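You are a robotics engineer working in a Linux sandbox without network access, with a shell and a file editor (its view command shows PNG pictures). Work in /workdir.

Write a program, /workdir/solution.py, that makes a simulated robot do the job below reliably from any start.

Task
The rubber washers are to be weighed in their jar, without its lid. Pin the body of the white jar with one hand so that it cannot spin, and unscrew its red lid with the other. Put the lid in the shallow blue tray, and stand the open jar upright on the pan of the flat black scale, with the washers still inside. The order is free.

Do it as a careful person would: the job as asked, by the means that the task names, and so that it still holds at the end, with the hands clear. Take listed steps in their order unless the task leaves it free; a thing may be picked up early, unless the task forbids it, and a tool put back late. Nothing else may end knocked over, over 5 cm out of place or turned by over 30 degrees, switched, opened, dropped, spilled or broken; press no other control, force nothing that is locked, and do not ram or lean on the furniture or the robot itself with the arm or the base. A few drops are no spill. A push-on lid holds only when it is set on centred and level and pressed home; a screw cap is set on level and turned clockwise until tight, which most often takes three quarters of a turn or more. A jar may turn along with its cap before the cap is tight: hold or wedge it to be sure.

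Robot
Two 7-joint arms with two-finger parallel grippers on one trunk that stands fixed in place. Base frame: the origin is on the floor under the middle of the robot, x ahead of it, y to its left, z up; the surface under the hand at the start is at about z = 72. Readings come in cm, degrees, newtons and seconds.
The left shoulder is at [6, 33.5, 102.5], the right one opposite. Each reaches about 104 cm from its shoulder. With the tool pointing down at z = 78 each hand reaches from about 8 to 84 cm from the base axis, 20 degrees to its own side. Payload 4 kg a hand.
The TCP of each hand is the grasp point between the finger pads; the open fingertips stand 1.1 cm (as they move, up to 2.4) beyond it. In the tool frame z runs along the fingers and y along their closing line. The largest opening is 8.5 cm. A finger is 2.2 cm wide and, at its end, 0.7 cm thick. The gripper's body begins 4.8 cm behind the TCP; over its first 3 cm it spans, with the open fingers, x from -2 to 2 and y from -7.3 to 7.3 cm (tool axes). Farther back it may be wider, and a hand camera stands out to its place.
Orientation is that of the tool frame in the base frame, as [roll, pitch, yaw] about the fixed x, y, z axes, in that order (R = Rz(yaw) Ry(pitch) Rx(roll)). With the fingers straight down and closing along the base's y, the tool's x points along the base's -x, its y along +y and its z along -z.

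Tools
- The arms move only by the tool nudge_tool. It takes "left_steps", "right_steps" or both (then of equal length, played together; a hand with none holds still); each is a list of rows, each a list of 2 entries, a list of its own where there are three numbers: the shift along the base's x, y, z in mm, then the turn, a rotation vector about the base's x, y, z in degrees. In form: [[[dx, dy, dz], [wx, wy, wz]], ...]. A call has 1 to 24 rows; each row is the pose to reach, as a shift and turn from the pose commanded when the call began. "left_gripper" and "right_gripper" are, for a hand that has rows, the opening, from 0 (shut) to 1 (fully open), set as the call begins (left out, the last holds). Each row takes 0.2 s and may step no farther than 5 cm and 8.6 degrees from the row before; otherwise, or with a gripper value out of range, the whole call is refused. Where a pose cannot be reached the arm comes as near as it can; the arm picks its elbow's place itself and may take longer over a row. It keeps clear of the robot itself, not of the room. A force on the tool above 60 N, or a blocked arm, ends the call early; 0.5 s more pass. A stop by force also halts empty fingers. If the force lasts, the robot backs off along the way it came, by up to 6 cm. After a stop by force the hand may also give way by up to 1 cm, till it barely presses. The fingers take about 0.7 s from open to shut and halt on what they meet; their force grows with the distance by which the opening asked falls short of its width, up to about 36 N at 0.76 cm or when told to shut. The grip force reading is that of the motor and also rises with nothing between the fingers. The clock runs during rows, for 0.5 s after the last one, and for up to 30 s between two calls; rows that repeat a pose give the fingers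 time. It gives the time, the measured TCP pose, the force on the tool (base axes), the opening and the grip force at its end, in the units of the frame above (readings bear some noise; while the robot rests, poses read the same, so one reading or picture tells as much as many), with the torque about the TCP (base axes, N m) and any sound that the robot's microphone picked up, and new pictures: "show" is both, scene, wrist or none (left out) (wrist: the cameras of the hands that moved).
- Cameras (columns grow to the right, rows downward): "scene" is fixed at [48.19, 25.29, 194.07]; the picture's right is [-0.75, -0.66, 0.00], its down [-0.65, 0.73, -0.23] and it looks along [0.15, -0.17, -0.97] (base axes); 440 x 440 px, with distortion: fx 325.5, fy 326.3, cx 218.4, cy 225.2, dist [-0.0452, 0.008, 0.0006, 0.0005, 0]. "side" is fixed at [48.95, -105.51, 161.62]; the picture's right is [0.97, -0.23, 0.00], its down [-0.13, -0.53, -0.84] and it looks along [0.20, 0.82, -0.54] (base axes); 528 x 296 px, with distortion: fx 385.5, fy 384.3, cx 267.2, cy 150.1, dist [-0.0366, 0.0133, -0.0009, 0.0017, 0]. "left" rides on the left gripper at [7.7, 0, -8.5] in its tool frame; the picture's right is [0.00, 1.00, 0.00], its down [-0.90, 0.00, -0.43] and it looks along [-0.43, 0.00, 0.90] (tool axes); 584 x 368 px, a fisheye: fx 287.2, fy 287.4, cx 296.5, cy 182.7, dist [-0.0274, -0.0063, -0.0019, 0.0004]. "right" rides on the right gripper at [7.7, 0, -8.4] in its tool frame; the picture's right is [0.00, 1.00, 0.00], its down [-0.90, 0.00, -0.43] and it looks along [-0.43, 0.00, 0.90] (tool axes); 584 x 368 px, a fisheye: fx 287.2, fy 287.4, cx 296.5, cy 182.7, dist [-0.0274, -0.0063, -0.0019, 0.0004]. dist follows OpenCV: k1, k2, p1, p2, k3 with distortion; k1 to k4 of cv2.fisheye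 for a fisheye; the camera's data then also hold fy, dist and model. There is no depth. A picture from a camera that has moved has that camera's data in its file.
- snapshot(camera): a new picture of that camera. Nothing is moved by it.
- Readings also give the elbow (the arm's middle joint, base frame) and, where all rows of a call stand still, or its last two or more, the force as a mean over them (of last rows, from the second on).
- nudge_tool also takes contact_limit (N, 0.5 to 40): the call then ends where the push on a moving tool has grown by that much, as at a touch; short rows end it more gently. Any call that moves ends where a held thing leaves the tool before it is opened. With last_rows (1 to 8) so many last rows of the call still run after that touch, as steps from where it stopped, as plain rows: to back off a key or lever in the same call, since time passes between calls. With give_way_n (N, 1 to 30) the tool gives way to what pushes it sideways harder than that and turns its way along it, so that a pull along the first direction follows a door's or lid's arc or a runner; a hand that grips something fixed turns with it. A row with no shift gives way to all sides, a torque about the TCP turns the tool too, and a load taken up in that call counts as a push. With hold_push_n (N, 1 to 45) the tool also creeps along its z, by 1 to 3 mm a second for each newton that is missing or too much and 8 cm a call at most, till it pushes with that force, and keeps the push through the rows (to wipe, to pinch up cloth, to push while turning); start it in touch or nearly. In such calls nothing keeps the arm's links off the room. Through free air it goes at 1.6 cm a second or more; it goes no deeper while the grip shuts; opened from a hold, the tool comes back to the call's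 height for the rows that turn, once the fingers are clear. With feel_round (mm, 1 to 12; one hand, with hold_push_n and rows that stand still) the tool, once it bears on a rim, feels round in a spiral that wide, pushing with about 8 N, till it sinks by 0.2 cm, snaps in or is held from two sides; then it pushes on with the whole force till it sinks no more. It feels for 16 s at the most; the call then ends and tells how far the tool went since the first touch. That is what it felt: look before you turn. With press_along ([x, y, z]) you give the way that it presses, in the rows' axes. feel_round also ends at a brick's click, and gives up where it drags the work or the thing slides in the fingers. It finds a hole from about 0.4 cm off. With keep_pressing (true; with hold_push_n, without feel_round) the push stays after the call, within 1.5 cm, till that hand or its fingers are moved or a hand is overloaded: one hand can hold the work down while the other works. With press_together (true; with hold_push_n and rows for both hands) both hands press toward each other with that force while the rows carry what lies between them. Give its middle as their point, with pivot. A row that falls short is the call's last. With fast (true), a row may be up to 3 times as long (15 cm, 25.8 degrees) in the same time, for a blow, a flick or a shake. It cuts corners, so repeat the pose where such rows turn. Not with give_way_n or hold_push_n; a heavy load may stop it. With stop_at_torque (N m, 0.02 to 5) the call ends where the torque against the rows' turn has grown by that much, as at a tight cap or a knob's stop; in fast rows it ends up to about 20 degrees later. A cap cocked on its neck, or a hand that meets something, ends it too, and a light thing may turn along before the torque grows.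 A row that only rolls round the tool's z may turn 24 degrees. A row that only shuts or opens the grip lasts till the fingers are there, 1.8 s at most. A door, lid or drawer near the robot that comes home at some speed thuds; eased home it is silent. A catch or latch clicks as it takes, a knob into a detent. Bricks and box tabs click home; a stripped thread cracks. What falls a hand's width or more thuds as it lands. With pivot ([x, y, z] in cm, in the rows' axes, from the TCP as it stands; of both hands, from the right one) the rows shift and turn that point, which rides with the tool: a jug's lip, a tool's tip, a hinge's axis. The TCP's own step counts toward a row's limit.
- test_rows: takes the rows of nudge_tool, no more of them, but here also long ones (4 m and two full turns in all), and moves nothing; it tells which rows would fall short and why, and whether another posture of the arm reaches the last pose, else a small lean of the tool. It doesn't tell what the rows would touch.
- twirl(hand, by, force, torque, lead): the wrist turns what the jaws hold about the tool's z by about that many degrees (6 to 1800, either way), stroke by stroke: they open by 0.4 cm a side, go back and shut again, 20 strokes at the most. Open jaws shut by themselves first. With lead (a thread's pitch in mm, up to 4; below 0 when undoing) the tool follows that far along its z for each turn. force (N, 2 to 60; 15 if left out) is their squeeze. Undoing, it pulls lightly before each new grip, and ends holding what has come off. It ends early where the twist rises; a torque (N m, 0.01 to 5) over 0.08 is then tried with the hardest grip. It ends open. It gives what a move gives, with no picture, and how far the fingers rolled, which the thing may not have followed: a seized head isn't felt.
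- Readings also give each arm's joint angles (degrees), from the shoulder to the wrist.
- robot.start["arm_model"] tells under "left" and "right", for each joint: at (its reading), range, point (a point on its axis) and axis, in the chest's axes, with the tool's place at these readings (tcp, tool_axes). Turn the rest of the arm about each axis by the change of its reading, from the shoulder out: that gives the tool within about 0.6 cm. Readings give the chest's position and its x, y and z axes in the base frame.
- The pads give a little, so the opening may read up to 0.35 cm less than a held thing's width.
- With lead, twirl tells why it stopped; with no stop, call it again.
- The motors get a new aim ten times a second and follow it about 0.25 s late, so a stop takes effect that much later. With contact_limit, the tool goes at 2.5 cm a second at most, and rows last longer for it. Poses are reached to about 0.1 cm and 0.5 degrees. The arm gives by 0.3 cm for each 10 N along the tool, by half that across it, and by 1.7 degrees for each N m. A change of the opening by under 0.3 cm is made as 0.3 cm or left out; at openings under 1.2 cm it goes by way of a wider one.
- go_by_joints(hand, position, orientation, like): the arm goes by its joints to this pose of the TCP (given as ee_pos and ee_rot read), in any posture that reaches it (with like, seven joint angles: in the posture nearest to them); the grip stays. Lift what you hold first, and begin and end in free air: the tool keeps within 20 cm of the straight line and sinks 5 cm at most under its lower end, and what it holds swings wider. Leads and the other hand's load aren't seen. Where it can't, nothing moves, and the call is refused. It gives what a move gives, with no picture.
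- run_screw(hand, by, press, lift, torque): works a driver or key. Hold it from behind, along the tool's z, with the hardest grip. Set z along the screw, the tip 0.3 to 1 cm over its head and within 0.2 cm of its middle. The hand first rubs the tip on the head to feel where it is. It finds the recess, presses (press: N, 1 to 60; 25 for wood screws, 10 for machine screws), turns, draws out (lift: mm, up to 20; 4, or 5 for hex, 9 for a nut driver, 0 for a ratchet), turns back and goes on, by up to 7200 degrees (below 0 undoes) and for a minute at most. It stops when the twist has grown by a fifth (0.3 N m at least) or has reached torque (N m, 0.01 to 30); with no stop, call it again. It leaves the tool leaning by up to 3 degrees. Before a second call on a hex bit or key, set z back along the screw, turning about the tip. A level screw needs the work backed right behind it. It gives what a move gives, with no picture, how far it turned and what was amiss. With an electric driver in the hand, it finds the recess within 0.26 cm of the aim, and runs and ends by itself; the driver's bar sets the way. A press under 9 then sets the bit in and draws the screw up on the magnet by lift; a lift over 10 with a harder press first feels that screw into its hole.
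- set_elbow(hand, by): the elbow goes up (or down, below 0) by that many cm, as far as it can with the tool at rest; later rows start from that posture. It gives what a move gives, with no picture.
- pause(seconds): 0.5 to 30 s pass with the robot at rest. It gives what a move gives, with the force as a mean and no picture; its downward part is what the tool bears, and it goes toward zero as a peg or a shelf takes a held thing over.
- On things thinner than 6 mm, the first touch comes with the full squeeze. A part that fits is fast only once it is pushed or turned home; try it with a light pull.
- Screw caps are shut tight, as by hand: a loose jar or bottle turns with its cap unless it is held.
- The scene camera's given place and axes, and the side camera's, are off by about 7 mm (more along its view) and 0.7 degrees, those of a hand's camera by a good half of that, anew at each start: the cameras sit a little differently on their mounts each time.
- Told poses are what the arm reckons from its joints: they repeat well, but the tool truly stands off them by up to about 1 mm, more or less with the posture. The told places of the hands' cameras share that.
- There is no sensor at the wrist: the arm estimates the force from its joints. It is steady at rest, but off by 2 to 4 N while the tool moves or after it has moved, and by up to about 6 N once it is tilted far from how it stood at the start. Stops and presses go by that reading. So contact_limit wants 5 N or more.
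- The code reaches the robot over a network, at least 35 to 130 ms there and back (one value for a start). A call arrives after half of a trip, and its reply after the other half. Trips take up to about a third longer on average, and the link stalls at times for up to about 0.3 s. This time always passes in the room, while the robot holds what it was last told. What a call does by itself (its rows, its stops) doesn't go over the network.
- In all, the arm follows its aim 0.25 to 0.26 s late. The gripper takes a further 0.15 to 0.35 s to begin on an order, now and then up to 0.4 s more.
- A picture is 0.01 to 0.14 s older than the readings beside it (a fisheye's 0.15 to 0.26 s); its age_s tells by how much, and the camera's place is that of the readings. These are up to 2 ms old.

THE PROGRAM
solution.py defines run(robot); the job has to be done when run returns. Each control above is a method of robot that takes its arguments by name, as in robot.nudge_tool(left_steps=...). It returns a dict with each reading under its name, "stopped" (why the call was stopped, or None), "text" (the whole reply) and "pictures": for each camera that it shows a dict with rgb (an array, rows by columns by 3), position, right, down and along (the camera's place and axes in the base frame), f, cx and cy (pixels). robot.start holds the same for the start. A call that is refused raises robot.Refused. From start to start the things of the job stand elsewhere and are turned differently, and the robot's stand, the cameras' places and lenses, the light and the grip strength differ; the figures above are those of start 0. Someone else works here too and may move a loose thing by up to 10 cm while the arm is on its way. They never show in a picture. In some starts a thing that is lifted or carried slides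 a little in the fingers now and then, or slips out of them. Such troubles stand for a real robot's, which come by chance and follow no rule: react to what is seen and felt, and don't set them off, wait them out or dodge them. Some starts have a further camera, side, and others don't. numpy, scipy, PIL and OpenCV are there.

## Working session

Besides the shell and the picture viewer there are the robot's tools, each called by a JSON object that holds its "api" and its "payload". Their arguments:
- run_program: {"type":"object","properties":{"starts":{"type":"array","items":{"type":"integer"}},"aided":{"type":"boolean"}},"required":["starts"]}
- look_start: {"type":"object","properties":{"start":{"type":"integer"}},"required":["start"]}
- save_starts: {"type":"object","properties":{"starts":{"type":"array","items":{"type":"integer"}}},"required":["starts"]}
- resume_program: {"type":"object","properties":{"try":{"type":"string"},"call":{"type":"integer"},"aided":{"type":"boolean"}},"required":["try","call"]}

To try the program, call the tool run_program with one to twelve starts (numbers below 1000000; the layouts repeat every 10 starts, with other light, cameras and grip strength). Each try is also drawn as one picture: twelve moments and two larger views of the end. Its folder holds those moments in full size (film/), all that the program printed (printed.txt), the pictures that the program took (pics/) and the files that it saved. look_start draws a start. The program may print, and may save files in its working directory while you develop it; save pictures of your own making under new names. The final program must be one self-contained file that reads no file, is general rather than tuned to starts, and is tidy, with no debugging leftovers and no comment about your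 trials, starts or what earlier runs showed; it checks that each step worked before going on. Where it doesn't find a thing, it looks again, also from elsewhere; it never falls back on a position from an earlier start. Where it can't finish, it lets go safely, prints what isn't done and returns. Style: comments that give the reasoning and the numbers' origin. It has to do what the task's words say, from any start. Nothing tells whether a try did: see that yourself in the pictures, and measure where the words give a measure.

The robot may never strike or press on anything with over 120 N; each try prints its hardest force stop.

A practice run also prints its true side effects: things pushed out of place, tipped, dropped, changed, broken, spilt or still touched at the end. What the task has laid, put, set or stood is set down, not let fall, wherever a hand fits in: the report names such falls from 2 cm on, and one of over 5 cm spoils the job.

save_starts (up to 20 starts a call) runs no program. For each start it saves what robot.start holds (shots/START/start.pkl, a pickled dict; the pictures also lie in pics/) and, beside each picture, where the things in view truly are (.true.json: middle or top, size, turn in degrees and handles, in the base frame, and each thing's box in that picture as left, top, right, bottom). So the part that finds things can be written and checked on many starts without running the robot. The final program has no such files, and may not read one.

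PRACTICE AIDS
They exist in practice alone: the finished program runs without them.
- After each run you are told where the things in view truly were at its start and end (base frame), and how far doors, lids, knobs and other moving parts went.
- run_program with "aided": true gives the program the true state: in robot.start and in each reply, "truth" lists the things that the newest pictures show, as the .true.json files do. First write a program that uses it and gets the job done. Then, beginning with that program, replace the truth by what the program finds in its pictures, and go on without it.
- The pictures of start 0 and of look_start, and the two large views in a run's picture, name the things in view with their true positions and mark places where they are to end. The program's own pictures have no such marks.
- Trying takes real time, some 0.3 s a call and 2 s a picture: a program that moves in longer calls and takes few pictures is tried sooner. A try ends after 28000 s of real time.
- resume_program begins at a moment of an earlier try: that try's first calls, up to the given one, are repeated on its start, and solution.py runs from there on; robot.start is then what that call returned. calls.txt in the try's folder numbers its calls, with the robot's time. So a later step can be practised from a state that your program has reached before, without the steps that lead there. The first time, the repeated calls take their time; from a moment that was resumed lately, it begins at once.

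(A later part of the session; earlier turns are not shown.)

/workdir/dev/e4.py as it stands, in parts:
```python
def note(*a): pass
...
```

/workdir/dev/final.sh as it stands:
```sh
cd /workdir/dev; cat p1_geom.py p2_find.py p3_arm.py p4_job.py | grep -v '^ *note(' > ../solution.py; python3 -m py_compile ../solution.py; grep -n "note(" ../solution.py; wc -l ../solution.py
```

```bash
cd /workdir/dev; mkdir -p ../dev_backup_022; cp p[1-4]_*.py ../dev_backup_022/; sh final.sh; cd ..; awk 'length>120{print "long: "FNR}' solution.py; grep -n -i "truth\|open(\|pickle\|debug\|start [0-9]\|trial" solution.py; python3 -m pyflakes solution.py 2>&1 | head; sed -n '/^# -* the job/,/def survey_tray/p' solution.py
```

```text
1216 ../solution.py
571:    def is_open(self):
604:        if self.is_open():
1204:        if not self.right.is_open():
python3.13: No module named pyflakes
# ---------------------------------------------------------------- the job

# The right hand takes the jar from the side, as nearly level as its body allows above the table. Its pads
# lie on the straight wall, 2.4 cm under the lid, and its TCP stays a little short of the jar's axis so that
# the jar clears the gripper's body. Pointing 60 degrees to the left, it leaves the far side to the left hand.
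PIN_LEAN, PIN_HEIGHT, PIN_SHORT, PIN_YAW = -68.0, 4.3, 0.4, 60.0
# Rows alone would bring the arm into that stance with the elbow low or the wrist flipped to its limit. So it first
# goes by its joints to a place in the middle of its reach, in a posture with the elbow up and no joint near a limit.
READY, READY_POSTURE = (55.0, -20.0), (-15, 50, -20, 117, 60, -47, 0)
# Stations on the way to that grip (back, up): over all loose things, with the fingers beside the jar, there.
STATIONS = ((9, 12), (5.5, 4), (0, 0))
# The right hand's camera then stands 6 cm over the lid's near edge. The left hand stays clear of it if it
# leans away and turns no farther than this to either side.
LID_LEAN, HALF_STROKE = 25.0, 35.0
# For carrying, the fingertips reach this much deeper, past the lid's lower edge, so that it can slide a little.
CARRY_DEPTH = 0.65
# How high the jar is carried over the pan: enough for an error of 1 cm in the pan's height.
HOVER = 2.0
# This high above the table, a hand clears the jar on the pan however it is turned.
HIGH = 36.0
# Places (x, y, yaw) within easy reach from which the hand cameras together see the whole bench.
LOOKOUTS = {'left': ((48, 28, 20), (52, 36, 50), (50, 14, -40)),
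            'right': ((48, -22, 25), (52, -30, -15), (45, -25, 55))}
# Corners of the hand in the tool frame, from its given sizes: fingers, body, camera, forearm.
HAND = np.array([[x, side * y, z] for side in (-1, 0, 1) for x, y, z in (
    (-1.1, 5, 1.2), (1.1, 5, 1.2), (-1.1, 6, -2),
    (-2, 7.3, -5), (-2, 7.3, -8), (2, 7.3, -5), (-6.2, 3, -8), (-6.2, 3, -12),
    (10.4, 4, -8), (10.4, 4, -12),
    (-5, 5, -17), (-5, 5, -24), (-5, 5, -31))])


class Unfinished(Exception):
    """A step that could not be done."""


def pan_of(scale):
    return scale[:3] + PAN_AT * heading(scale[3])


def grip_place(top, height, yaw):
    """The TCP's place for the side grip on a jar of this height, with its top there."""
    return top + (PIN_HEIGHT - height) * UP - PIN_SHORT * heading(yaw)


def stand_off(station, yaw):
    """From the side grip to a station."""
    back, up = station
    return up * UP - back * heading(yaw)


class Job:
    def __init__(self, robot):
        self.robot, self.table = robot, TABLE_Z
        readings = dict(robot.start)
        self.left, self.right = Arm(robot, 'left', readings), Arm(robot, 'right', readings)
        self.fixed = [name for name in ('scene', 'side') if name in robot.start['pictures']]
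        self.jar = self.scale = self.tray = None    # the jar's top; the scale's top and the tray's rim with their yaws
        self.bench, self.rough = Plan(*BENCH, TABLE_Z + 0.5, 0.4), None    # where loose things lie on the bench
        self.floor, self.room, self.tray_views = None, None, []            # the room on the tray's floor
        self.lid_laid = self.jar_stood = False

    # ---- looking

    def new_views(self, arm, fixed):
        """Views from where the hand is, then from its lookouts; between them, the fixed cameras' if they serve."""
        yield arm.look()
        for x, y, yaw in LOOKOUTS[arm.side]:
            for name in self.fixed if fixed else ():
                yield View(self.robot.snapshot(camera=name)['pictures'][name])
            arm.travel(np.array([x, y, self.table + HIGH]), yaw, -35, self.table + 28)
            yield arm.look()

    def search(self, name, find, arm, views=(), fixed=True):
        """What find finds in the first view that shows it: the given ones, then new ones."""
        for view in chain(views, self.new_views(arm, fixed)):
            found = find(view)
            if found is not None:
                return found
        raise Unfinished(name + ' is not to be seen')

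    def survey(self):
        """Find the jar, the scale and the tray, and map what else lies on the bench."""
        pictures = self.robot.start['pictures']
        by_hand = [arm.placed(pictures[arm.side]) for arm in (self.right, self.left)]
        views = by_hand + [View(pictures[name]) for name in self.fixed]
        self.jar = self.search('the jar', lambda v: self.find_jar(v, opened=False, near=False), self.right, views)
        self.scale = self.search('the scale', lambda v: find_scale(v, self.table), self.right, views[::-1])
        self.survey_tray(views[::-1])
        # The jar and its shadow are left out of the map, as the jar will be moved.
        self.rough = clutter(by_hand + self.tray_views, self.bench) * (flat(self.bench.points - self.jar) > 8.5)

    def view_tray(self, tray, turn=0):
        """Take the left hand to where its camera has the whole tray in view, from 45 cm."""
        left = self.left
        yaw = bearing(tray[:3] - left.shoulder) + turn
        left.travel(left.aim(tray[:3], yaw, -25, 45), yaw, -25, self.table + 20)
        return left.look()

    def survey_tray(self, views=()):
```

{"api": "run_program", "payload": {"starts": [50,51,52,53,54,55,56,57,58,59,62,63]}}

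```text
start 50: the program ran to its end; ended at 207 s after 125 calls; force stops 0; side effects: none; picture: runs/023_start50/film.png
truly, at the start (base frame, cm): washer jar middle [69.0, 0.0, 76.0], turned -70.0 degrees; washer jar lid middle [69.0, 0.0, 79.5], turned -70.0 degrees; stock tray middle [68.4, 41.7, 73.7], turned 50.0 degrees; kitchen scale pan top [85.8, -31.0, 83.8], turned -90.0 degrees; round-knob tap handle middle [53.5, 34.6, 73.7], turned to 0.0 degrees (shut 0.0, open 90.0); tee-handled tap handle middle [62.5, 28.0, 73.5], turned to 0.0 degrees (shut 0.0, open 90.0); brass tap middle [54.3, -20.2, 73.4], turned -91.0 degrees; round-knob tap middle [56.7, 37.5, 73.7], turned 132.0 degrees; tee-handled tap middle [66.4, 29.2, 73.8], turned 105.0 degrees; brass tap handle middle [58.4, -20.1, 73.0], turned to 0.0 degrees (shut 0.0, open 90.0)
truly, at the end (base frame, cm): washer jar middle [85.7, -30.8, 87.8], turned -128.0 degrees; washer jar lid middle [71.7, 51.5, 73.1], turned -89.0 degrees; stock tray middle [68.4, 41.7, 73.7], turned 50.0 degrees; kitchen scale pan top [85.8, -31.0, 83.8], turned -90.0 degrees; brass tap handle middle [58.4, -20.1, 73.0], turned to 0.0 degrees (shut 0.0, open 90.0); brass tap middle [54.3, -20.2, 73.4], turned -91.0 degrees; kitchen scale tare button middle [75.4, -36.5, 83.9], slid to -0.0 (shut 0.0, open 0.2); kitchen scale middle [84.0, -31.0, 82.9], turned -90.0 degrees; rubber washer middle [84.6, -32.3, 84.3], turned -127.0 degrees; rubber washer middle [87.7, -31.9, 84.3], turned -129.0 degrees; wooden footstool middle [85.8, -31.5, 77.0], turned -55.0 degrees; round-knob tap middle [56.7, 37.5, 73.7], turned 132.0 degrees; round-knob tap handle middle [53.5, 34.6, 73.7], turned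 to 0.0 degrees (shut 0.0, open 90.0); ball valve middle [63.0, 44.9, 74.1], turned 141.0 degrees; ball valve handle middle [61.1, 42.6, 73.3], turned to -0.0 degrees (shut 0.0, open 90.0); white cement pack middle [93.8, -10.5, 75.0]
truly, parts that move: round-knob tap handle turns from 0 (shut) to 90 (open) degrees: 0 at the start, 0 to 0 on the way, 0 at the end; tee-handled tap handle turns from 0 (shut) to 90 (open) degrees: 0 at the start, 0 to 0 on the way, 0 at the end; brass tap handle turns from 0 (shut) to 90 (open) degrees: 0 at the start, 0 to 0 on the way, 0 at the end; ball valve handle turns from 0 (shut) to 90 (open) degrees: 0 at the start, 0 to 0 on the way, -0 at the end; black-lever tap handle turns from 0 (shut) to 90 (open) degrees: 0 at the start, 0 to 0 on the way, 0 at the end; kitchen scale tare button slides from 0 (shut) to 2 (open) mm: -0 at the start, -0 to -0 on the way, -0 at the end
The lid lies in the tray, and the open jar stands on the scale.

start 51: the program ran to its end; ended at 182 s after 114 calls; force stops 0; side effects: none; picture: runs/023_start51/film.png
truly, at the start (base frame, cm): washer jar middle [59.0, 5.0, 76.0], turned -70.0 degrees; washer jar lid middle [59.0, 5.0, 79.5], turned -70.0 degrees; stock tray middle [57.5, 50.0, 73.7], turned 89.0 degrees; kitchen scale pan top [75.8, -26.0, 83.8], turned -90.0 degrees; brass tap middle [44.3, -15.2, 73.4], turned -91.0 degrees; brass tap handle middle [48.4, -15.1, 73.0], turned to 0.0 degrees (shut 0.0, open 90.0); round-knob tap handle middle [50.6, 35.0, 73.7], turned to 0.0 degrees (shut 0.0, open 90.0); kitchen scale tare button middle [65.4, -31.5, 83.9], slid to -0.0 (shut 0.0, open 0.2); round-knob tap middle [51.1, 39.4, 73.7], turned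 171.0 degrees; tee-handled tap handle middle [61.6, 35.6, 73.5], turned to 0.0 degrees (shut 0.0, open 90.0); ball valve handle middle [51.3, 46.0, 73.3], turned to 0.0 degrees (shut 0.0, open 90.0); ball valve middle [51.3, 49.0, 74.1], turned -180.0 degrees; tee-handled tap middle [63.9, 39.0, 73.8], turned 144.0 degrees; kitchen scale middle [74.0, -26.0, 82.9], turned -90.0 degrees; black-lever tap handle middle [60.3, 47.3, 73.2], turned to 0.0 degrees (shut 0.0, open 90.0); black-lever tap middle [63.9, 50.3, 73.6], turned 153.0 degrees
truly, at the end (base frame, cm): washer jar middle [75.6, -25.6, 87.8], turned -123.0 degrees; washer jar lid middle [53.1, 60.0, 73.1], turned -120.0 degrees; stock tray middle [57.5, 50.0, 73.7], turned 89.0 degrees; kitchen scale pan top [75.8, -26.0, 83.8], turned -90.0 degrees; brass tap handle middle [48.4, -15.1, 73.0], turned to 0.0 degrees (shut 0.0, open 90.0); brass tap middle [44.3, -15.2, 73.4], turned -91.0 degrees; kitchen scale tare button middle [65.4, -31.5, 83.9], slid to -0.0 (shut 0.0, open 0.2); rubber washer middle [74.0, -24.7, 84.3], turned -123.0 degrees; kitchen scale middle [74.0, -26.0, 82.9], turned -90.0 degrees; rubber washer middle [74.6, -27.1, 84.3], turned -123.0 degrees; rubber washer middle [77.3, -26.6, 84.3], turned -124.0 degrees; wooden footstool middle [75.8, -26.5, 77.0], turned -55.0 degrees; ball valve middle [51.3, 49.0, 74.1], turned -180.0 degrees; ball valve handle middle [51.3, 46.0, 73.3], turned to -0.0 degrees (shut 0.0, open 90.0); round-knob tap middle [51.1, 39.4, 73.7], turned 171.0 degrees; round-knob tap handle middle [50.6, 35.0, 73.7], turned to 0.0 degrees (shut 0.0, open 90.0)
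truly, parts that move: brass tap handle turns from 0 (shut) to 90 (open) degrees: 0 at the start, 0 to 0 on the way, 0 at the end; round-knob tap handle turns from 0 (shut) to 90 (open) degrees: 0 at the start, 0 to 0 on the way, 0 at the end; kitchen scale tare button slides from 0 (shut) to 2 (open) mm: -0 at the start, -0 to -0 on the way, -0 at the end; tee-handled tap handle turns from 0 (shut) to 90 (open) degrees: 0 at the start, 0 to 0 on the way, 0 at the end; ball valve handle turns from 0 (shut) to 90 (open) degrees: 0 at the start, 0 to 0 on the way, -0 at the end; black-lever tap handle turns from 0 (shut) to 90 (open) degrees: 0 at the start, 0 to 0 on the way, 0 at the end
The lid lies in the tray, and the open jar stands on the scale.

start 52: the program ran to its end; ended at 182 s after 118 calls; force stops 0; side effects: none; picture: runs/023_start52/film.png
truly, at the start (base frame, cm): washer jar middle [64.0, -5.0, 76.0], turned -70.0 degrees; washer jar lid middle [64.0, -5.0, 79.5], turned -70.0 degrees; stock tray middle [55.5, 22.8, 73.7], turned 170.0 degrees; kitchen scale pan top [80.8, -36.0, 83.8], turned -90.0 degrees; ball valve middle [55.4, 16.5, 74.1], turned -99.0 degrees; brass tap middle [49.3, -25.2, 73.4], turned -91.0 degrees; brass tap handle middle [53.4, -25.1, 73.0], turned to 0.0 degrees (shut 0.0, open 90.0); ball valve handle middle [58.4, 16.0, 73.3], turned to 0.0 degrees (shut 0.0, open 90.0); round-knob tap middle [64.9, 14.7, 73.7], turned -108.0 degrees; black-lever tap handle middle [58.6, 25.1, 73.2], turned to 0.0 degrees (shut 0.0, open 90.0); black-lever tap middle [56.2, 29.1, 73.6], turned -127.0 degrees; kitchen scale tare button middle [70.4, -41.5, 83.9], slid to -0.0 (shut 0.0, open 0.2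); round-knob tap handle middle [69.1, 13.5, 73.7], turned to 0.0 degrees (shut 0.0, open 90.0); tee-handled tap middle [67.3, 27.3, 73.8], turned -135.0 degrees; tee-handled tap handle middle [70.3, 24.5, 73.5], turned to 0.0 degrees (shut 0.0, open 90.0); kitchen scale middle [79.0, -36.0, 82.9], turned -90.0 degrees
truly, at the end (base frame, cm): washer jar middle [80.3, -35.6, 87.8], turned -131.0 degrees; washer jar lid middle [45.5, 20.7, 73.1], turned -137.0 degrees; stock tray middle [55.5, 22.8, 73.7], turned 170.0 degrees; kitchen scale pan top [80.8, -36.0, 83.8], turned -90.0 degrees; brass tap handle middle [53.4, -25.1, 73.0], turned to 0.0 degrees (shut 0.0, open 90.0); brass tap middle [49.3, -25.2, 73.4], turned -91.0 degrees; kitchen scale tare button middle [70.4, -41.5, 83.9], slid to -0.0 (shut 0.0, open 0.2); rubber washer middle [81.4, -34.2, 84.3], turned -131.0 degrees; kitchen scale middle [79.0, -36.0, 82.9], turned -90.0 degrees; rubber washer middle [79.1, -37.0, 84.3], turned -131.0 degrees; rubber washer middle [81.7, -36.8, 84.3], turned -131.0 degrees; wooden footstool middle [80.8, -36.5, 77.0], turned -55.0 degrees; white cement pack middle [88.8, -15.5, 75.0]; ball valve middle [55.4, 16.5, 74.1], turned -99.0 degrees; black-lever tap middle [56.2, 29.1, 73.6], turned -127.0 degrees; black-lever tap handle middle [58.6, 25.1, 73.2], turned to 0.0 degrees (shut 0.0, open 90.0)
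truly, parts that move: brass tap handle turns from 0 (shut) to 90 (open) degrees: 0 at the start, 0 to 0 on the way, 0 at the end; ball valve handle turns from 0 (shut) to 90 (open) degrees: 0 at the start, 0 to 0 on the way, 0 at the end; black-lever tap handle turns from 0 (shut) to 90 (open) degrees: 0 at the start, 0 to 0 on the way, 0 at the end; kitchen scale tare button slides from 0 (shut) to 2 (open) mm: -0 at the start, -0 to -0 on the way, -0 at the end; round-knob tap handle turns from 0 (shut) to 90 (open) degrees: 0 at the start, 0 to 0 on the way, 0 at the end; tee-handled tap handle turns from 0 (shut) to 90 (open) degrees: 0 at the start, 0 to 0 on the way, 0 at the end
The lid lies in the tray, and the open jar stands on the scale.

start 53: the program ran to its end; ended at 222 s after 148 calls; force stops 0; side effects: none; picture: runs/023_start53/film.png
truly, at the start (base frame, cm): washer jar middle [69.0, -5.0, 76.0], turned -70.0 degrees; washer jar lid middle [69.0, -5.0, 79.5], turned -70.0 degrees; stock tray middle [77.5, 24.5, 73.7], turned 175.0 degrees; kitchen scale pan top [85.8, -36.0, 83.8], turned -90.0 degrees; brass tap middle [54.3, -25.2, 73.4], turned -91.0 degrees; brass tap handle middle [58.4, -25.1, 73.0], turned to 0.0 degrees (shut 0.0, open 90.0); kitchen scale tare button middle [75.4, -41.5, 83.9], slid to -0.0 (shut 0.0, open 0.2); ball valve middle [78.0, 18.2, 74.1], turned -94.0 degrees; black-lever tap middle [77.7, 30.9, 73.6], turned -122.0 degrees; ball valve handle middle [81.0, 18.0, 73.3], turned to 0.0 degrees (shut 0.0, open 90.0); black-lever tap handle middle [80.4, 27.1, 73.2], turned to 0.0 degrees (shut 0.0, open 90.0); kitchen scale middle [84.0, -36.0, 82.9], turned -90.0 degrees
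truly, at the end (base frame, cm): washer jar middle [85.7, -35.5, 87.8], turned -132.0 degrees; washer jar lid middle [68.1, 20.9, 73.1], turned -148.0 degrees; stock tray middle [77.5, 24.5, 73.7], turned 175.0 degrees; kitchen scale pan top [85.8, -36.0, 83.8], turned -90.0 degrees; brass tap handle middle [58.4, -25.1, 73.0], turned to 0.0 degrees (shut 0.0, open 90.0); brass tap middle [54.3, -25.2, 73.4], turned -91.0 degrees; kitchen scale tare button middle [75.4, -41.5, 83.9], slid to -0.0 (shut 0.0, open 0.2); kitchen scale middle [84.0, -36.0, 82.9], turned -90.0 degrees; rubber washer middle [84.5, -36.8, 84.3], turned -131.0 degrees; rubber washer middle [87.1, -36.6, 84.3], turned -132.0 degrees; wooden footstool middle [85.8, -36.5, 77.0], turned -55.0 degrees; white cement pack middle [93.8, -15.5, 75.0]; ball valve middle [78.0, 18.2, 74.1], turned -94.0 degrees; black-lever tap middle [77.7, 30.9, 73.6], turned -122.0 degrees; black-lever tap handle middle [80.4, 27.1, 73.2], turned to 0.0 degrees (shut 0.0, open 90.0); ball valve handle middle [81.0, 18.0, 73.3], turned to -0.0 degrees (shut 0.0, open 90.0)
truly, parts that move: brass tap handle turns from 0 (shut) to 90 (open) degrees: 0 at the start, 0 to 0 on the way, 0 at the end; kitchen scale tare button slides from 0 (shut) to 2 (open) mm: -0 at the start, -0 to -0 on the way, -0 at the end; ball valve handle turns from 0 (shut) to 90 (open) degrees: 0 at the start, 0 to 0 on the way, -0 at the end; black-lever tap handle turns from 0 (shut) to 90 (open) degrees: 0 at the start, 0 to 0 on the way, 0 at the end; tee-handled tap handle turns from 0 (shut) to 90 (open) degrees: 0 at the start, 0 to 0 on the way, 0 at the end; round-knob tap handle turns from 0 (shut) to 90 (open) degrees: 0 at the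 start, 0 to 0 on the way, 0 at the end
The lid lies in the tray, and the open jar stands on the scale.

start 54: the program ran to its end; ended at 185 s after 118 calls; force stops 0; side effects: none; picture: runs/023_start54/film.png
truly, at the start (base frame, cm): washer jar middle [64.0, 0.0, 76.0], turned -70.0 degrees; washer jar lid middle [64.0, 0.0, 79.5], turned -70.0 degrees; stock tray middle [69.7, 30.4, 73.7], turned -92.0 degrees; kitchen scale pan top [80.8, -31.0, 83.8], turned -90.0 degrees; brass tap middle [49.3, -20.2, 73.4], turned -91.0 degrees; brass tap handle middle [53.4, -20.1, 73.0], turned to 0.0 degrees (shut 0.0, open 90.0); kitchen scale tare button middle [70.4, -36.5, 83.9], slid to -0.0 (shut 0.0, open 0.2)
truly, at the end (base frame, cm): washer jar middle [80.7, -30.6, 87.8], turned -127.0 degrees; washer jar lid middle [73.7, 20.9, 73.1], turned -111.0 degrees; stock tray middle [69.7, 30.4, 73.7], turned -92.0 degrees; kitchen scale pan top [80.8, -31.0, 83.8], turned -90.0 degrees; brass tap handle middle [53.4, -20.1, 73.0], turned to 0.0 degrees (shut 0.0, open 90.0); brass tap middle [49.3, -20.2, 73.4], turned -91.0 degrees; kitchen scale tare button middle [70.4, -36.5, 83.9], slid to -0.0 (shut 0.0, open 0.2); kitchen scale middle [79.0, -31.0, 82.9], turned -90.0 degrees; rubber washer middle [79.6, -32.0, 84.3], turned -127.0 degrees; rubber washer middle [82.2, -31.6, 84.3], turned -127.0 degrees; wooden footstool middle [80.8, -31.5, 77.0], turned -55.0 degrees; black-lever tap middle [63.3, 30.1, 73.6], turned -28.0 degrees; white cement pack middle [88.8, -10.5, 75.0]; black-lever tap handle middle [66.9, 33.1, 73.2], turned to 0.0 degrees (shut 0.0, open 90.0); tee-handled tap middle [63.5, 41.4, 73.8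], turned -37.0 degrees; tee-handled tap handle middle [65.8, 44.8, 73.5], turned to 0.0 degrees (shut 0.0, open 90.0)
truly, parts that move: brass tap handle turns from 0 (shut) to 90 (open) degrees: 0 at the start, 0 to 0 on the way, 0 at the end; kitchen scale tare button slides from 0 (shut) to 2 (open) mm: -0 at the start, -0 to -0 on the way, -0 at the end; black-lever tap handle turns from 0 (shut) to 90 (open) degrees: 0 at the start, 0 to 0 on the way, 0 at the end; tee-handled tap handle turns from 0 (shut) to 90 (open) degrees: 0 at the start, 0 to 0 on the way, 0 at the end; ball valve handle turns from 0 (shut) to 90 (open) degrees: 0 at the start, 0 to 0 on the way, 0 at the end; round-knob tap handle turns from 0 (shut) to 90 (open) degrees: 0 at the start, 0 to 0 on the way, 0 at the end
The lid lies in the tray, and the open jar stands on the scale.

start 55: the program ran to its end; ended at 186 s after 124 calls; force stops 0; side effects: none; picture: runs/023_start55/film.png
truly, at the start (base frame, cm): washer jar middle [64.0, 0.0, 76.0], turned -70.0 degrees; washer jar lid middle [64.0, 0.0, 79.5], turned -70.0 degrees; stock tray middle [63.2, 40.2, 73.7], turned -113.0 degrees; kitchen scale pan top [80.8, -31.0, 83.8], turned -90.0 degrees; brass tap middle [49.3, -20.2, 73.4], turned -91.0 degrees; brass tap handle middle [53.4, -20.1, 73.0], turned to 0.0 degrees (shut 0.0, open 90.0); kitchen scale tare button middle [70.4, -36.5, 83.9], slid to -0.0 (shut 0.0, open 0.2)
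truly, at the end (base frame, cm): washer jar middle [81.6, -30.9, 87.8], turned -129.0 degrees; washer jar lid middle [63.6, 30.2, 73.1], turned -149.0 degrees; stock tray middle [63.2, 40.2, 73.7], turned -113.0 degrees; kitchen scale pan top [80.8, -31.0, 83.8], turned -90.0 degrees; brass tap handle middle [53.4, -20.1, 73.0], turned to 0.0 degrees (shut 0.0, open 90.0); brass tap middle [49.3, -20.2, 73.4], turned -91.0 degrees; kitchen scale tare button middle [70.4, -36.5, 83.9], slid to -0.0 (shut 0.0, open 0.2); kitchen scale middle [79.0, -31.0, 82.9], turned -90.0 degrees; wooden footstool middle [80.8, -31.5, 77.0], turned -55.0 degrees; black-lever tap middle [57.2, 42.3, 73.6], turned -49.0 degrees; white cement pack middle [88.8, -10.5, 75.0]; black-lever tap handle middle [61.6, 43.7, 73.2], turned to 0.0 degrees (shut 0.0, open 90.0); ball valve middle [69.4, 38.7, 74.1], turned -22.0 degrees; tee-handled tap middle [61.4, 52.7, 73.8], turned -58.0 degrees; ball valve handle middle [70.5, 41.5, 73.3], turned to -0.0 degrees (shut 0.0, open 90.0); tee-handled tap handle middle [64.8, 55.0, 73.5], turned to 0.0 degrees (shut 0.0, open 90.0)
truly, parts that move: brass tap handle turns from 0 (shut) to 90 (open) degrees: 0 at the start, 0 to 0 on the way, 0 at the end; kitchen scale tare button slides from 0 (shut) to 2 (open) mm: -0 at the start, -0 to -0 on the way, -0 at the end; black-lever tap handle turns from 0 (shut) to 90 (open) degrees: 0 at the start, 0 to 0 on the way, 0 at the end; ball valve handle turns from 0 (shut) to 90 (open) degrees: 0 at the start, 0 to 0 on the way, -0 at the end; tee-handled tap handle turns from 0 (shut) to 90 (open) degrees: 0 at the start, 0 to 0 on the way, 0 at the end; round-knob tap handle turns from 0 (shut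) to 90 (open) degrees: 0 at the start, 0 to 0 on the way, 0 at the end
The lid lies in the tray, and the open jar stands on the scale.

start 56: the program ran to its end; ended at 213 s after 141 calls; force stops 0; side effects: none; picture: runs/023_start56/film.png
truly, at the start (base frame, cm): washer jar middle [64.0, 0.0, 76.0], turned -70.0 degrees; washer jar lid middle [64.0, 0.0, 79.5], turned -70.0 degrees; stock tray middle [70.4, 36.8, 73.7], turned 175.0 degrees; kitchen scale pan top [80.8, -31.0, 83.8], turned -90.0 degrees; brass tap middle [49.3, -20.2, 73.4], turned -91.0 degrees; brass tap handle middle [53.4, -20.1, 73.0], turned to 0.0 degrees (shut 0.0, open 90.0); kitchen scale tare button middle [70.4, -36.5, 83.9], slid to -0.0 (shut 0.0, open 0.2)
truly, at the end (base frame, cm): washer jar middle [80.7, -31.1, 87.8], turned -128.0 degrees; washer jar lid middle [60.7, 33.3, 73.1], turned -149.0 degrees; stock tray middle [70.4, 36.8, 73.7], turned 175.0 degrees; kitchen scale pan top [80.8, -31.0, 83.8], turned -90.0 degrees; brass tap handle middle [53.4, -20.1, 73.0], turned to 0.0 degrees (shut 0.0, open 90.0); brass tap middle [49.3, -20.2, 73.4], turned -91.0 degrees; kitchen scale tare button middle [70.4, -36.5, 83.9], slid to -0.0 (shut 0.0, open 0.2); kitchen scale middle [79.0, -31.0, 82.9], turned -90.0 degrees; wooden footstool middle [80.8, -31.5, 77.0], turned -55.0 degrees; white cement pack middle [88.8, -10.5, 75.0]; ball valve middle [70.9, 30.5, 74.1], turned -94.0 degrees; black-lever tap middle [70.5, 43.2, 73.6], turned -121.0 degrees; black-lever tap handle middle [73.3, 39.4, 73.2], turned to 0.0 degrees (shut 0.0, open 90.0); ball valve handle middle [74.0, 30.3, 73.3], turned to 0.0 degrees (shut 0.0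, open 90.0); round-knob tap middle [80.6, 29.7, 73.7], turned -103.0 degrees; tee-handled tap middle [81.7, 42.4, 73.8], turned -130.0 degrees
truly, parts that move: brass tap handle turns from 0 (shut) to 90 (open) degrees: 0 at the start, 0 to 0 on the way, 0 at the end; kitchen scale tare button slides from 0 (shut) to 2 (open) mm: -0 at the start, -0 to -0 on the way, -0 at the end; black-lever tap handle turns from 0 (shut) to 90 (open) degrees: 0 at the start, 0 to 0 on the way, 0 at the end; ball valve handle turns from 0 (shut) to 90 (open) degrees: 0 at the start, 0 to 0 on the way, 0 at the end; round-knob tap handle turns from 0 (shut) to 90 (open) degrees: 0 at the start, 0 to 0 on the way, 0 at the end; tee-handled tap handle turns from 0 (shut) to 90 (open) degrees: 0 at the start, 0 to 0 on the way, 0 at the end
The lid lies in the tray, and the open jar stands on the scale.

start 57: the program ran to its end; ended at 194 s after 118 calls; force stops 0; side effects: none; picture: runs/023_start57/film.png
truly, at the start (base frame, cm): washer jar middle [64.0, 5.0, 76.0], turned -70.0 degrees; washer jar lid middle [64.0, 5.0, 79.5], turned -70.0 degrees; stock tray middle [58.0, 36.3, 73.7], turned -5.0 degrees; kitchen scale pan top [80.8, -26.0, 83.8], turned -90.0 degrees; brass tap middle [49.3, -15.2, 73.4], turned -91.0 degrees; brass tap handle middle [53.4, -15.1, 73.0], turned to 0.0 degrees (shut 0.0, open 90.0); tee-handled tap middle [46.6, 30.7, 73.8], turned 50.0 degrees; tee-handled tap handle middle [43.4, 33.3, 73.5], turned to 0.0 degrees (shut 0.0, open 90.0); kitchen scale tare button middle [70.4, -31.5, 83.9], slid to -0.0 (shut 0.0, open 0.2); black-lever tap middle [57.9, 29.9, 73.6], turned 59.0 degrees; black-lever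 tap handle middle [55.1, 33.7, 73.2], turned to 0.0 degrees (shut 0.0, open 90.0); round-knob tap middle [47.9, 43.5, 73.7], turned 77.0 degrees; round-knob tap handle middle [43.6, 44.3, 73.7], turned to 0.0 degrees (shut 0.0, open 90.0)
truly, at the end (base frame, cm): washer jar middle [80.7, -25.4, 87.8], turned -124.0 degrees; washer jar lid middle [67.7, 39.8, 73.1], turned -130.0 degrees; stock tray middle [58.0, 36.3, 73.7], turned -5.0 degrees; kitchen scale pan top [80.8, -26.0, 83.8], turned -90.0 degrees; brass tap handle middle [53.4, -15.1, 73.0], turned to 0.0 degrees (shut 0.0, open 90.0); brass tap middle [49.3, -15.2, 73.4], turned -91.0 degrees; kitchen scale tare button middle [70.4, -31.5, 83.9], slid to -0.0 (shut 0.0, open 0.2); rubber washer middle [79.2, -24.6, 84.3], turned -124.0 degrees; kitchen scale middle [79.0, -26.0, 82.9], turned -90.0 degrees; rubber washer middle [79.7, -26.9, 84.3], turned -124.0 degrees; rubber washer middle [82.3, -26.4, 84.3], turned -124.0 degrees; wooden footstool middle [80.8, -26.5, 77.0], turned -55.0 degrees; tee-handled tap middle [46.6, 30.7, 73.8], turned 50.0 degrees; tee-handled tap handle middle [43.4, 33.3, 73.5], turned to 0.0 degrees (shut 0.0, open 90.0); round-knob tap middle [47.9, 43.5, 73.7], turned 77.0 degrees; round-knob tap handle middle [43.6, 44.3, 73.7], turned to 0.0 degrees (shut 0.0, open 90.0)
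truly, parts that move: brass tap handle turns from 0 (shut) to 90 (open) degrees: 0 at the start, 0 to 0 on the way, 0 at the end; tee-handled tap handle turns from 0 (shut) to 90 (open) degrees: 0 at the start, 0 to 0 on the way, 0 at the end; kitchen scale tare button slides from 0 (shut) to 2 (open) mm: -0 at the start, -0 to -0 on the way, -0 at the end; black-lever tap handle turns from 0 (shut) to 90 (open) degrees: 0 at the start, 0 to 0 on the way, 0 at the end; round-knob tap handle turns from 0 (shut) to 90 (open) degrees: 0 at the start, 0 to 0 on the way, 0 at the end; ball valve handle turns from 0 (shut) to 90 (open) degrees: 0 at the start, 0 to 0 on the way, -0 at the end
The lid lies in the tray, and the open jar stands on the scale.

start 58: the program ran to its end; ended at 205 s after 127 calls; force stops 0; side effects: none; picture: runs/023_start58/film.png
truly, at the start (base frame, cm): washer jar middle [64.0, 0.0, 76.0], turned -70.0 degrees; washer jar lid middle [64.0, 0.0, 79.5], turned -70.0 degrees; stock tray middle [67.3, 42.1, 73.7], turned -108.0 degrees; kitchen scale pan top [80.8, -31.0, 83.8], turned -90.0 degrees; brass tap middle [49.3, -20.2, 73.4], turned -91.0 degrees; brass tap handle middle [53.4, -20.1, 73.0], turned to 0.0 degrees (shut 0.0, open 90.0); kitchen scale tare button middle [70.4, -36.5, 83.9], slid to -0.0 (shut 0.0, open 0.2)
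truly, at the end (base frame, cm): washer jar middle [80.6, -30.5, 87.8], turned -127.0 degrees; washer jar lid middle [68.8, 32.0, 73.1], turned -78.0 degrees; stock tray middle [67.3, 42.1, 73.7], turned -108.0 degrees; kitchen scale pan top [80.8, -31.0, 83.8], turned -90.0 degrees; brass tap handle middle [53.4, -20.1, 73.0], turned to 0.0 degrees (shut 0.0, open 90.0); brass tap middle [49.3, -20.2, 73.4], turned -91.0 degrees; kitchen scale tare button middle [70.4, -36.5, 83.9], slid to -0.0 (shut 0.0, open 0.2); kitchen scale middle [79.0, -31.0, 82.9], turned -90.0 degrees; rubber washer middle [79.5, -32.0, 84.3], turned -127.0 degrees; rubber washer middle [82.0, -31.6, 84.3], turned -127.0 degrees; wooden footstool middle [80.8, -31.5, 77.0], turned -55.0 degrees; black-lever tap middle [61.1, 43.7, 73.6], turned -44.0 degrees; black-lever tap handle middle [65.4, 45.5, 73.2], turned to 0.0 degrees (shut 0.0, open 90.0); white cement pack middle [88.8, -10.5, 75.0]; ball valve middle [73.6, 41.2, 74.1], turned -17.0 degrees; tee-handled tap middle [64.5, 54.4, 73.8], turned -53.0 degrees
truly, parts that move: brass tap handle turns from 0 (shut) to 90 (open) degrees: 0 at the start, 0 to 0 on the way, 0 at the end; kitchen scale tare button slides from 0 (shut) to 2 (open) mm: -0 at the start, -0 to -0 on the way, -0 at the end; black-lever tap handle turns from 0 (shut) to 90 (open) degrees: 0 at the start, 0 to 0 on the way, 0 at the end; ball valve handle turns from 0 (shut) to 90 (open) degrees: 0 at the start, 0 to 0 on the way, -0 at the end; tee-handled tap handle turns from 0 (shut) to 90 (open) degrees: 0 at the start, 0 to 0 on the way, 0 at the end; round-knob tap handle turns from 0 (shut) to 90 (open) degrees: 0 at the start, 0 to 0 on the way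, 0 at the end
The lid lies in the tray, and the open jar stands on the scale.

start 59: the program ran to its end; ended at 223 s after 150 calls; force stops 0; side effects: none; picture: runs/023_start59/film.png
truly, at the start (base frame, cm): washer jar middle [64.0, 0.0, 76.0], turned -70.0 degrees; washer jar lid middle [64.0, 0.0, 79.5], turned -70.0 degrees; stock tray middle [70.9, 28.6, 73.7], turned 85.0 degrees; kitchen scale pan top [80.8, -31.0, 83.8], turned -90.0 degrees; kitchen scale tare button middle [70.4, -36.5, 83.9], slid to -0.0 (shut 0.0, open 0.2); brass tap middle [49.3, -20.2, 73.4], turned -91.0 degrees; brass tap handle middle [53.4, -20.1, 73.0], turned to 0.0 degrees (shut 0.0, open 90.0); kitchen scale middle [79.0, -31.0, 82.9], turned -90.0 degrees; round-knob tap handle middle [62.9, 14.2, 73.7], turned to 0.0 degrees (shut 0.0, open 90.0); round-knob tap middle [63.7, 18.4, 73.7], turned 167.0 degrees; wooden footstool middle [80.8, -31.5, 77.0], turned -55.0 degrees; ball valve middle [64.6, 28.1, 74.1], turned 176.0 degrees; ball valve handle middle [64.4, 25.1, 73.3], turned to 0.0 degrees (shut 0.0, open 90.0)
truly, at the end (base frame, cm): washer jar middle [80.7, -30.4, 87.8], turned -146.0 degrees; washer jar lid middle [68.1, 38.6, 73.1], turned -134.0 degrees; stock tray middle [70.9, 28.6, 73.7], turned 85.0 degrees; kitchen scale pan top [80.8, -31.0, 83.8], turned -90.0 degrees; brass tap handle middle [53.4, -20.1, 73.0], turned to 0.0 degrees (shut 0.0, open 90.0); brass tap middle [49.3, -20.2, 73.4], turned -91.0 degrees; kitchen scale tare button middle [70.4, -36.5, 83.9], slid to -0.0 (shut 0.0, open 0.2); kitchen scale middle [79.0, -31.0, 82.9], turned -90.0 degrees; rubber washer middle [81.8, -31.8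, 84.3], turned -146.0 degrees; wooden footstool middle [80.8, -31.5, 77.0], turned -55.0 degrees; ball valve middle [64.6, 28.1, 74.1], turned 176.0 degrees; ball valve handle middle [64.4, 25.1, 73.3], turned to 0.0 degrees (shut 0.0, open 90.0); round-knob tap handle middle [62.9, 14.2, 73.7], turned to 0.0 degrees (shut 0.0, open 90.0); white cement pack middle [88.8, -10.5, 75.0]; round-knob tap middle [63.7, 18.4, 73.7], turned 167.0 degrees; black-lever tap handle middle [73.5, 25.7, 73.2], turned to 0.0 degrees (shut 0.0, open 90.0)
truly, parts that move: kitchen scale tare button slides from 0 (shut) to 2 (open) mm: -0 at the start, -0 to -0 on the way, -0 at the end; brass tap handle turns from 0 (shut) to 90 (open) degrees: 0 at the start, 0 to 0 on the way, 0 at the end; round-knob tap handle turns from 0 (shut) to 90 (open) degrees: 0 at the start, 0 to 0 on the way, 0 at the end; ball valve handle turns from 0 (shut) to 90 (open) degrees: 0 at the start, 0 to 0 on the way, 0 at the end; black-lever tap handle turns from 0 (shut) to 90 (open) degrees: 0 at the start, 0 to 0 on the way, 0 at the end; tee-handled tap handle turns from 0 (shut) to 90 (open) degrees: 0 at the start, 0 to 0 on the way, 0 at the end
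The lid lies in the tray, and the open jar stands on the scale.

start 62: the program ran to its end; ended at 192 s after 118 calls; force stops 0; side effects: none; picture: runs/023_start62/film.png
truly, at the start (base frame, cm): washer jar middle [64.0, -5.0, 76.0], turned -70.0 degrees; washer jar lid middle [64.0, -5.0, 79.5], turned -70.0 degrees; stock tray middle [55.5, 22.8, 73.7], turned 170.0 degrees; kitchen scale pan top [80.8, -36.0, 83.8], turned -90.0 degrees; brass tap middle [49.3, -25.2, 73.4], turned -91.0 degrees; brass tap handle middle [53.4, -25.1, 73.0], turned to 0.0 degrees (shut 0.0, open 90.0); kitchen scale tare button middle [70.4, -41.5, 83.9], slid to -0.0 (shut 0.0, open 0.2); ball valve middle [55.4, 16.5, 74.1], turned -99.0 degrees; kitchen scale middle [79.0, -36.0, 82.9], turned -90.0 degrees; ball valve handle middle [58.4, 16.0, 73.3], turned to 0.0 degrees (shut 0.0, open 90.0); black-lever tap handle middle [58.6, 25.1, 73.2], turned to 0.0 degrees (shut 0.0, open 90.0); round-knob tap middle [64.9, 14.7, 73.7], turned -108.0 degrees; wooden footstool middle [80.8, -36.5, 77.0], turned -55.0 degrees; black-lever tap middle [56.2, 29.1, 73.6], turned -127.0 degrees; round-knob tap handle middle [69.1, 13.5, 73.7], turned to 0.0 degrees (shut 0.0, open 90.0)
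truly, at the end (base frame, cm): washer jar middle [80.6, -35.4, 87.8], turned -131.0 degrees; washer jar lid middle [45.4, 20.2, 73.1], turned -137.0 degrees; stock tray middle [55.5, 22.8, 73.7], turned 170.0 degrees; kitchen scale pan top [80.8, -36.0, 83.8], turned -90.0 degrees; brass tap handle middle [53.4, -25.1, 73.0], turned to 0.0 degrees (shut 0.0, open 90.0); brass tap middle [49.3, -25.2, 73.4], turned -91.0 degrees; kitchen scale tare button middle [70.4, -41.5, 83.9], slid to -0.0 (shut 0.0, open 0.2); kitchen scale middle [79.0, -36.0, 82.9], turned -90.0 degrees; rubber washer middle [79.4, -36.8, 84.3], turned -131.0 degrees; rubber washer middle [82.0, -36.6, 84.3], turned -131.0 degrees; wooden footstool middle [80.8, -36.5, 77.0], turned -55.0 degrees; white cement pack middle [88.8, -15.5, 75.0]; ball valve middle [55.4, 16.5, 74.1], turned -99.0 degrees; black-lever tap middle [56.2, 29.1, 73.6], turned -127.0 degrees; black-lever tap handle middle [58.6, 25.1, 73.2], turned to 0.0 degrees (shut 0.0, open 90.0); ball valve handle middle [58.4, 16.0, 73.3], turned to -0.0 degrees (shut 0.0, open 90.0)
truly, parts that move: brass tap handle turns from 0 (shut) to 90 (open) degrees: 0 at the start, 0 to 0 on the way, 0 at the end; kitchen scale tare button slides from 0 (shut) to 2 (open) mm: -0 at the start, -0 to -0 on the way, -0 at the end; ball valve handle turns from 0 (shut) to 90 (open) degrees: 0 at the start, 0 to 0 on the way, -0 at the end; black-lever tap handle turns from 0 (shut) to 90 (open) degrees: 0 at the start, 0 to 0 on the way, 0 at the end; round-knob tap handle turns from 0 (shut) to 90 (open) degrees: 0 at the start, 0 to 0 on the way, 0 at the end; tee-handled tap handle turns from 0 (shut) to 90 (open) degrees: 0 at the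 start, 0 to 0 on the way, 0 at the end
The lid lies in the tray, and the open jar stands on the scale.

start 63: the program ran to its end; ended at 202 s after 132 calls; force stops 0; side effects: none; picture: runs/023_start63/film.png
truly, at the start (base frame, cm): washer jar middle [69.0, -5.0, 76.0], turned -70.0 degrees; washer jar lid middle [69.0, -5.0, 79.5], turned -70.0 degrees; stock tray middle [77.5, 24.5, 73.7], turned 175.0 degrees; kitchen scale pan top [85.8, -36.0, 83.8], turned -90.0 degrees; brass tap middle [54.3, -25.2, 73.4], turned -91.0 degrees; brass tap handle middle [58.4, -25.1, 73.0], turned to 0.0 degrees (shut 0.0, open 90.0); kitchen scale tare button middle [75.4, -41.5, 83.9], slid to -0.0 (shut 0.0, open 0.2); kitchen scale middle [84.0, -36.0, 82.9], turned -90.0 degrees
truly, at the end (base frame, cm): washer jar middle [85.8, -36.1, 87.8], turned -131.0 degrees; washer jar lid middle [68.4, 20.9, 73.1], turned -136.0 degrees; stock tray middle [77.5, 24.5, 73.7], turned 175.0 degrees; kitchen scale pan top [85.8, -36.0, 83.8], turned -90.0 degrees; brass tap handle middle [58.4, -25.1, 73.0], turned to 0.0 degrees (shut 0.0, open 90.0); brass tap middle [54.3, -25.2, 73.4], turned -91.0 degrees; rubber washer middle [84.3, -35.2, 84.3], turned -131.0 degrees; kitchen scale tare button middle [75.4, -41.5, 83.9], slid to -0.0 (shut 0.0, open 0.2); kitchen scale middle [84.0, -36.0, 82.9], turned -90.0 degrees; rubber washer middle [84.5, -37.5, 84.3], turned -131.0 degrees; rubber washer middle [87.2, -37.3, 84.3], turned -130.0 degrees; wooden footstool middle [85.8, -36.5, 77.0], turned -55.0 degrees; white cement pack middle [93.8, -15.5, 75.0]; ball valve middle [78.0, 18.2, 74.1], turned -94.0 degrees; black-lever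 tap middle [77.7, 30.9, 73.6], turned -122.0 degrees; black-lever tap handle middle [80.4, 27.1, 73.2], turned to 0.0 degrees (shut 0.0, open 90.0)
truly, parts that move: brass tap handle turns from 0 (shut) to 90 (open) degrees: 0 at the start, 0 to 0 on the way, 0 at the end; kitchen scale tare button slides from 0 (shut) to 2 (open) mm: -0 at the start, -0 to -0 on the way, -0 at the end; black-lever tap handle turns from 0 (shut) to 90 (open) degrees: 0 at the start, 0 to 0 on the way, 0 at the end; ball valve handle turns from 0 (shut) to 90 (open) degrees: 0 at the start, 0 to 0 on the way, -0 at the end; tee-handled tap handle turns from 0 (shut) to 90 (open) degrees: 0 at the start, 0 to 0 on the way, 0 at the end; round-knob tap handle turns from 0 (shut) to 90 (open) degrees: 0 at the start, 0 to 0 on the way, 0 at the end
The lid lies in the tray, and the open jar stands on the scale.
```

```bash
cd /workdir/runs; ls 023_start59 023_start59/film; cat 023_start59/printed.txt; cut -c1-170 023_start59/calls.txt | sed -n 1,8p; for d in 023_start*; do echo $d $(wc -l < $d/calls.txt) "right shut: $(grep -c "right_gripper.\{1,4\}0" $d/calls.txt)" "left shut: $(grep -c "left_gripper.\{1,4\}0" $d/calls.txt)"; done
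```

```text
023_start59:
calls.txt
film
film.png
pics
printed.txt
solution.py

023_start59/film:
00_0s.png
01_31s.png
02_41s.png
03_63s.png
04_75s.png
05_96s.png
06_108s.png
07_130s.png
08_145s.png
09_170s.png
10_192s.png
11_223s.png
The lid lies in the tray, and the open jar stands on the scale.
1 8.4 s nudge_tool
2 9.4 s nudge_tool
3 10.4 s pause
4 10.5 s snapshot
5 12.7 s nudge_tool
6 24.1 s go_by_joints
7 26.1 s nudge_tool
8 27.1 s nudge_tool
023_start50 125 right shut: 0 left shut: 0
023_start51 114 right shut: 0 left shut: 0
023_start52 118 right shut: 0 left shut: 0
023_start53 148 right shut: 0 left shut: 0
023_start54 118 right shut: 0 left shut: 0
023_start55 123 right shut: 0 left shut: 0
023_start56 141 right shut: 0 left shut: 0
023_start57 118 right shut: 0 left shut: 0
023_start58 127 right shut: 0 left shut: 0
023_start59 150 right shut: 0 left shut: 0
023_start62 118 right shut: 0 left shut: 0
023_start63 132 right shut: 0 left shut: 0
```

View /workdir/runs/023_start59/film.png

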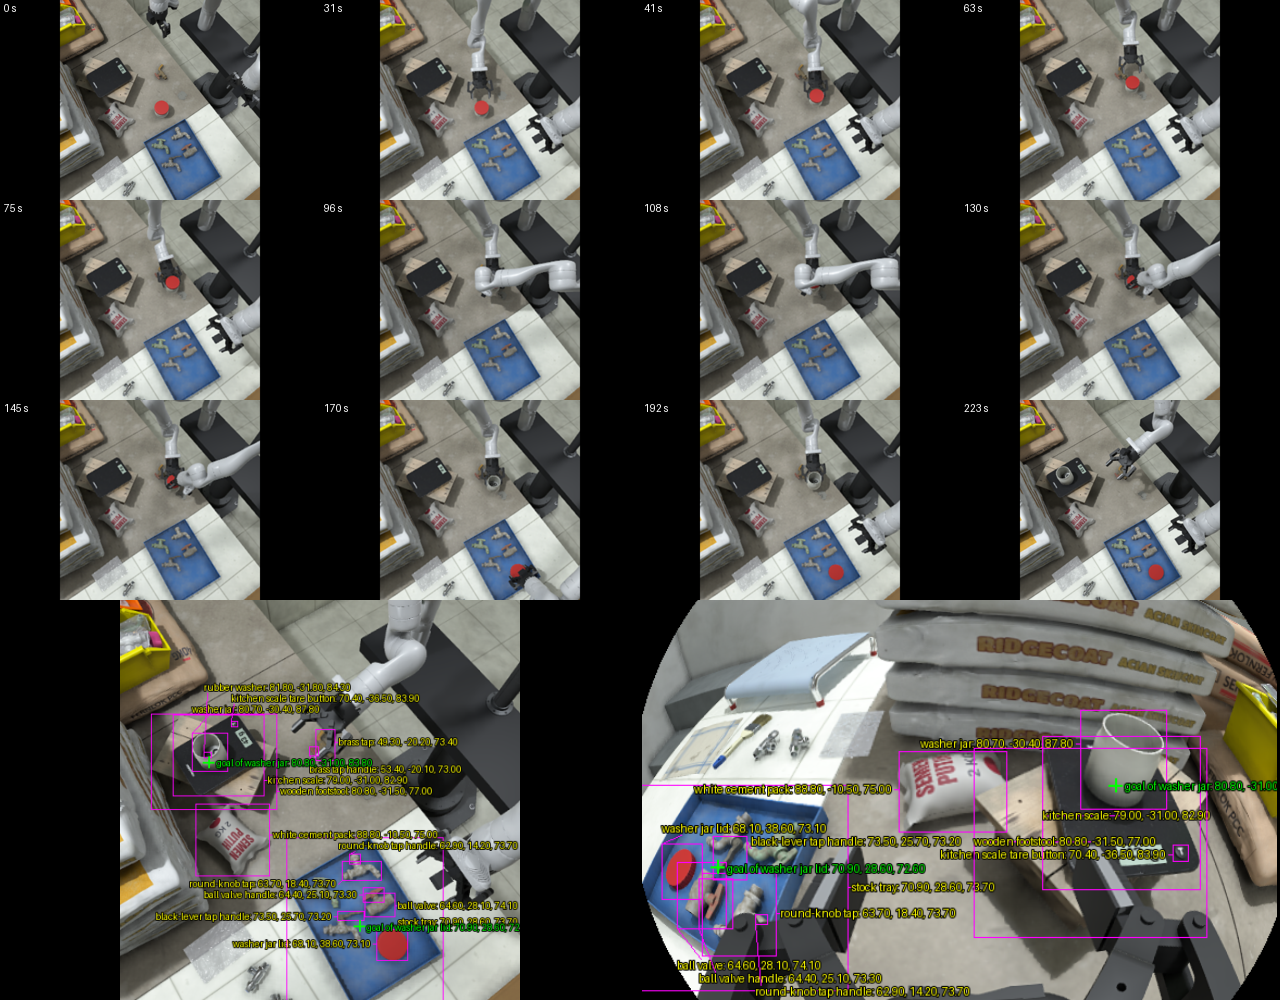

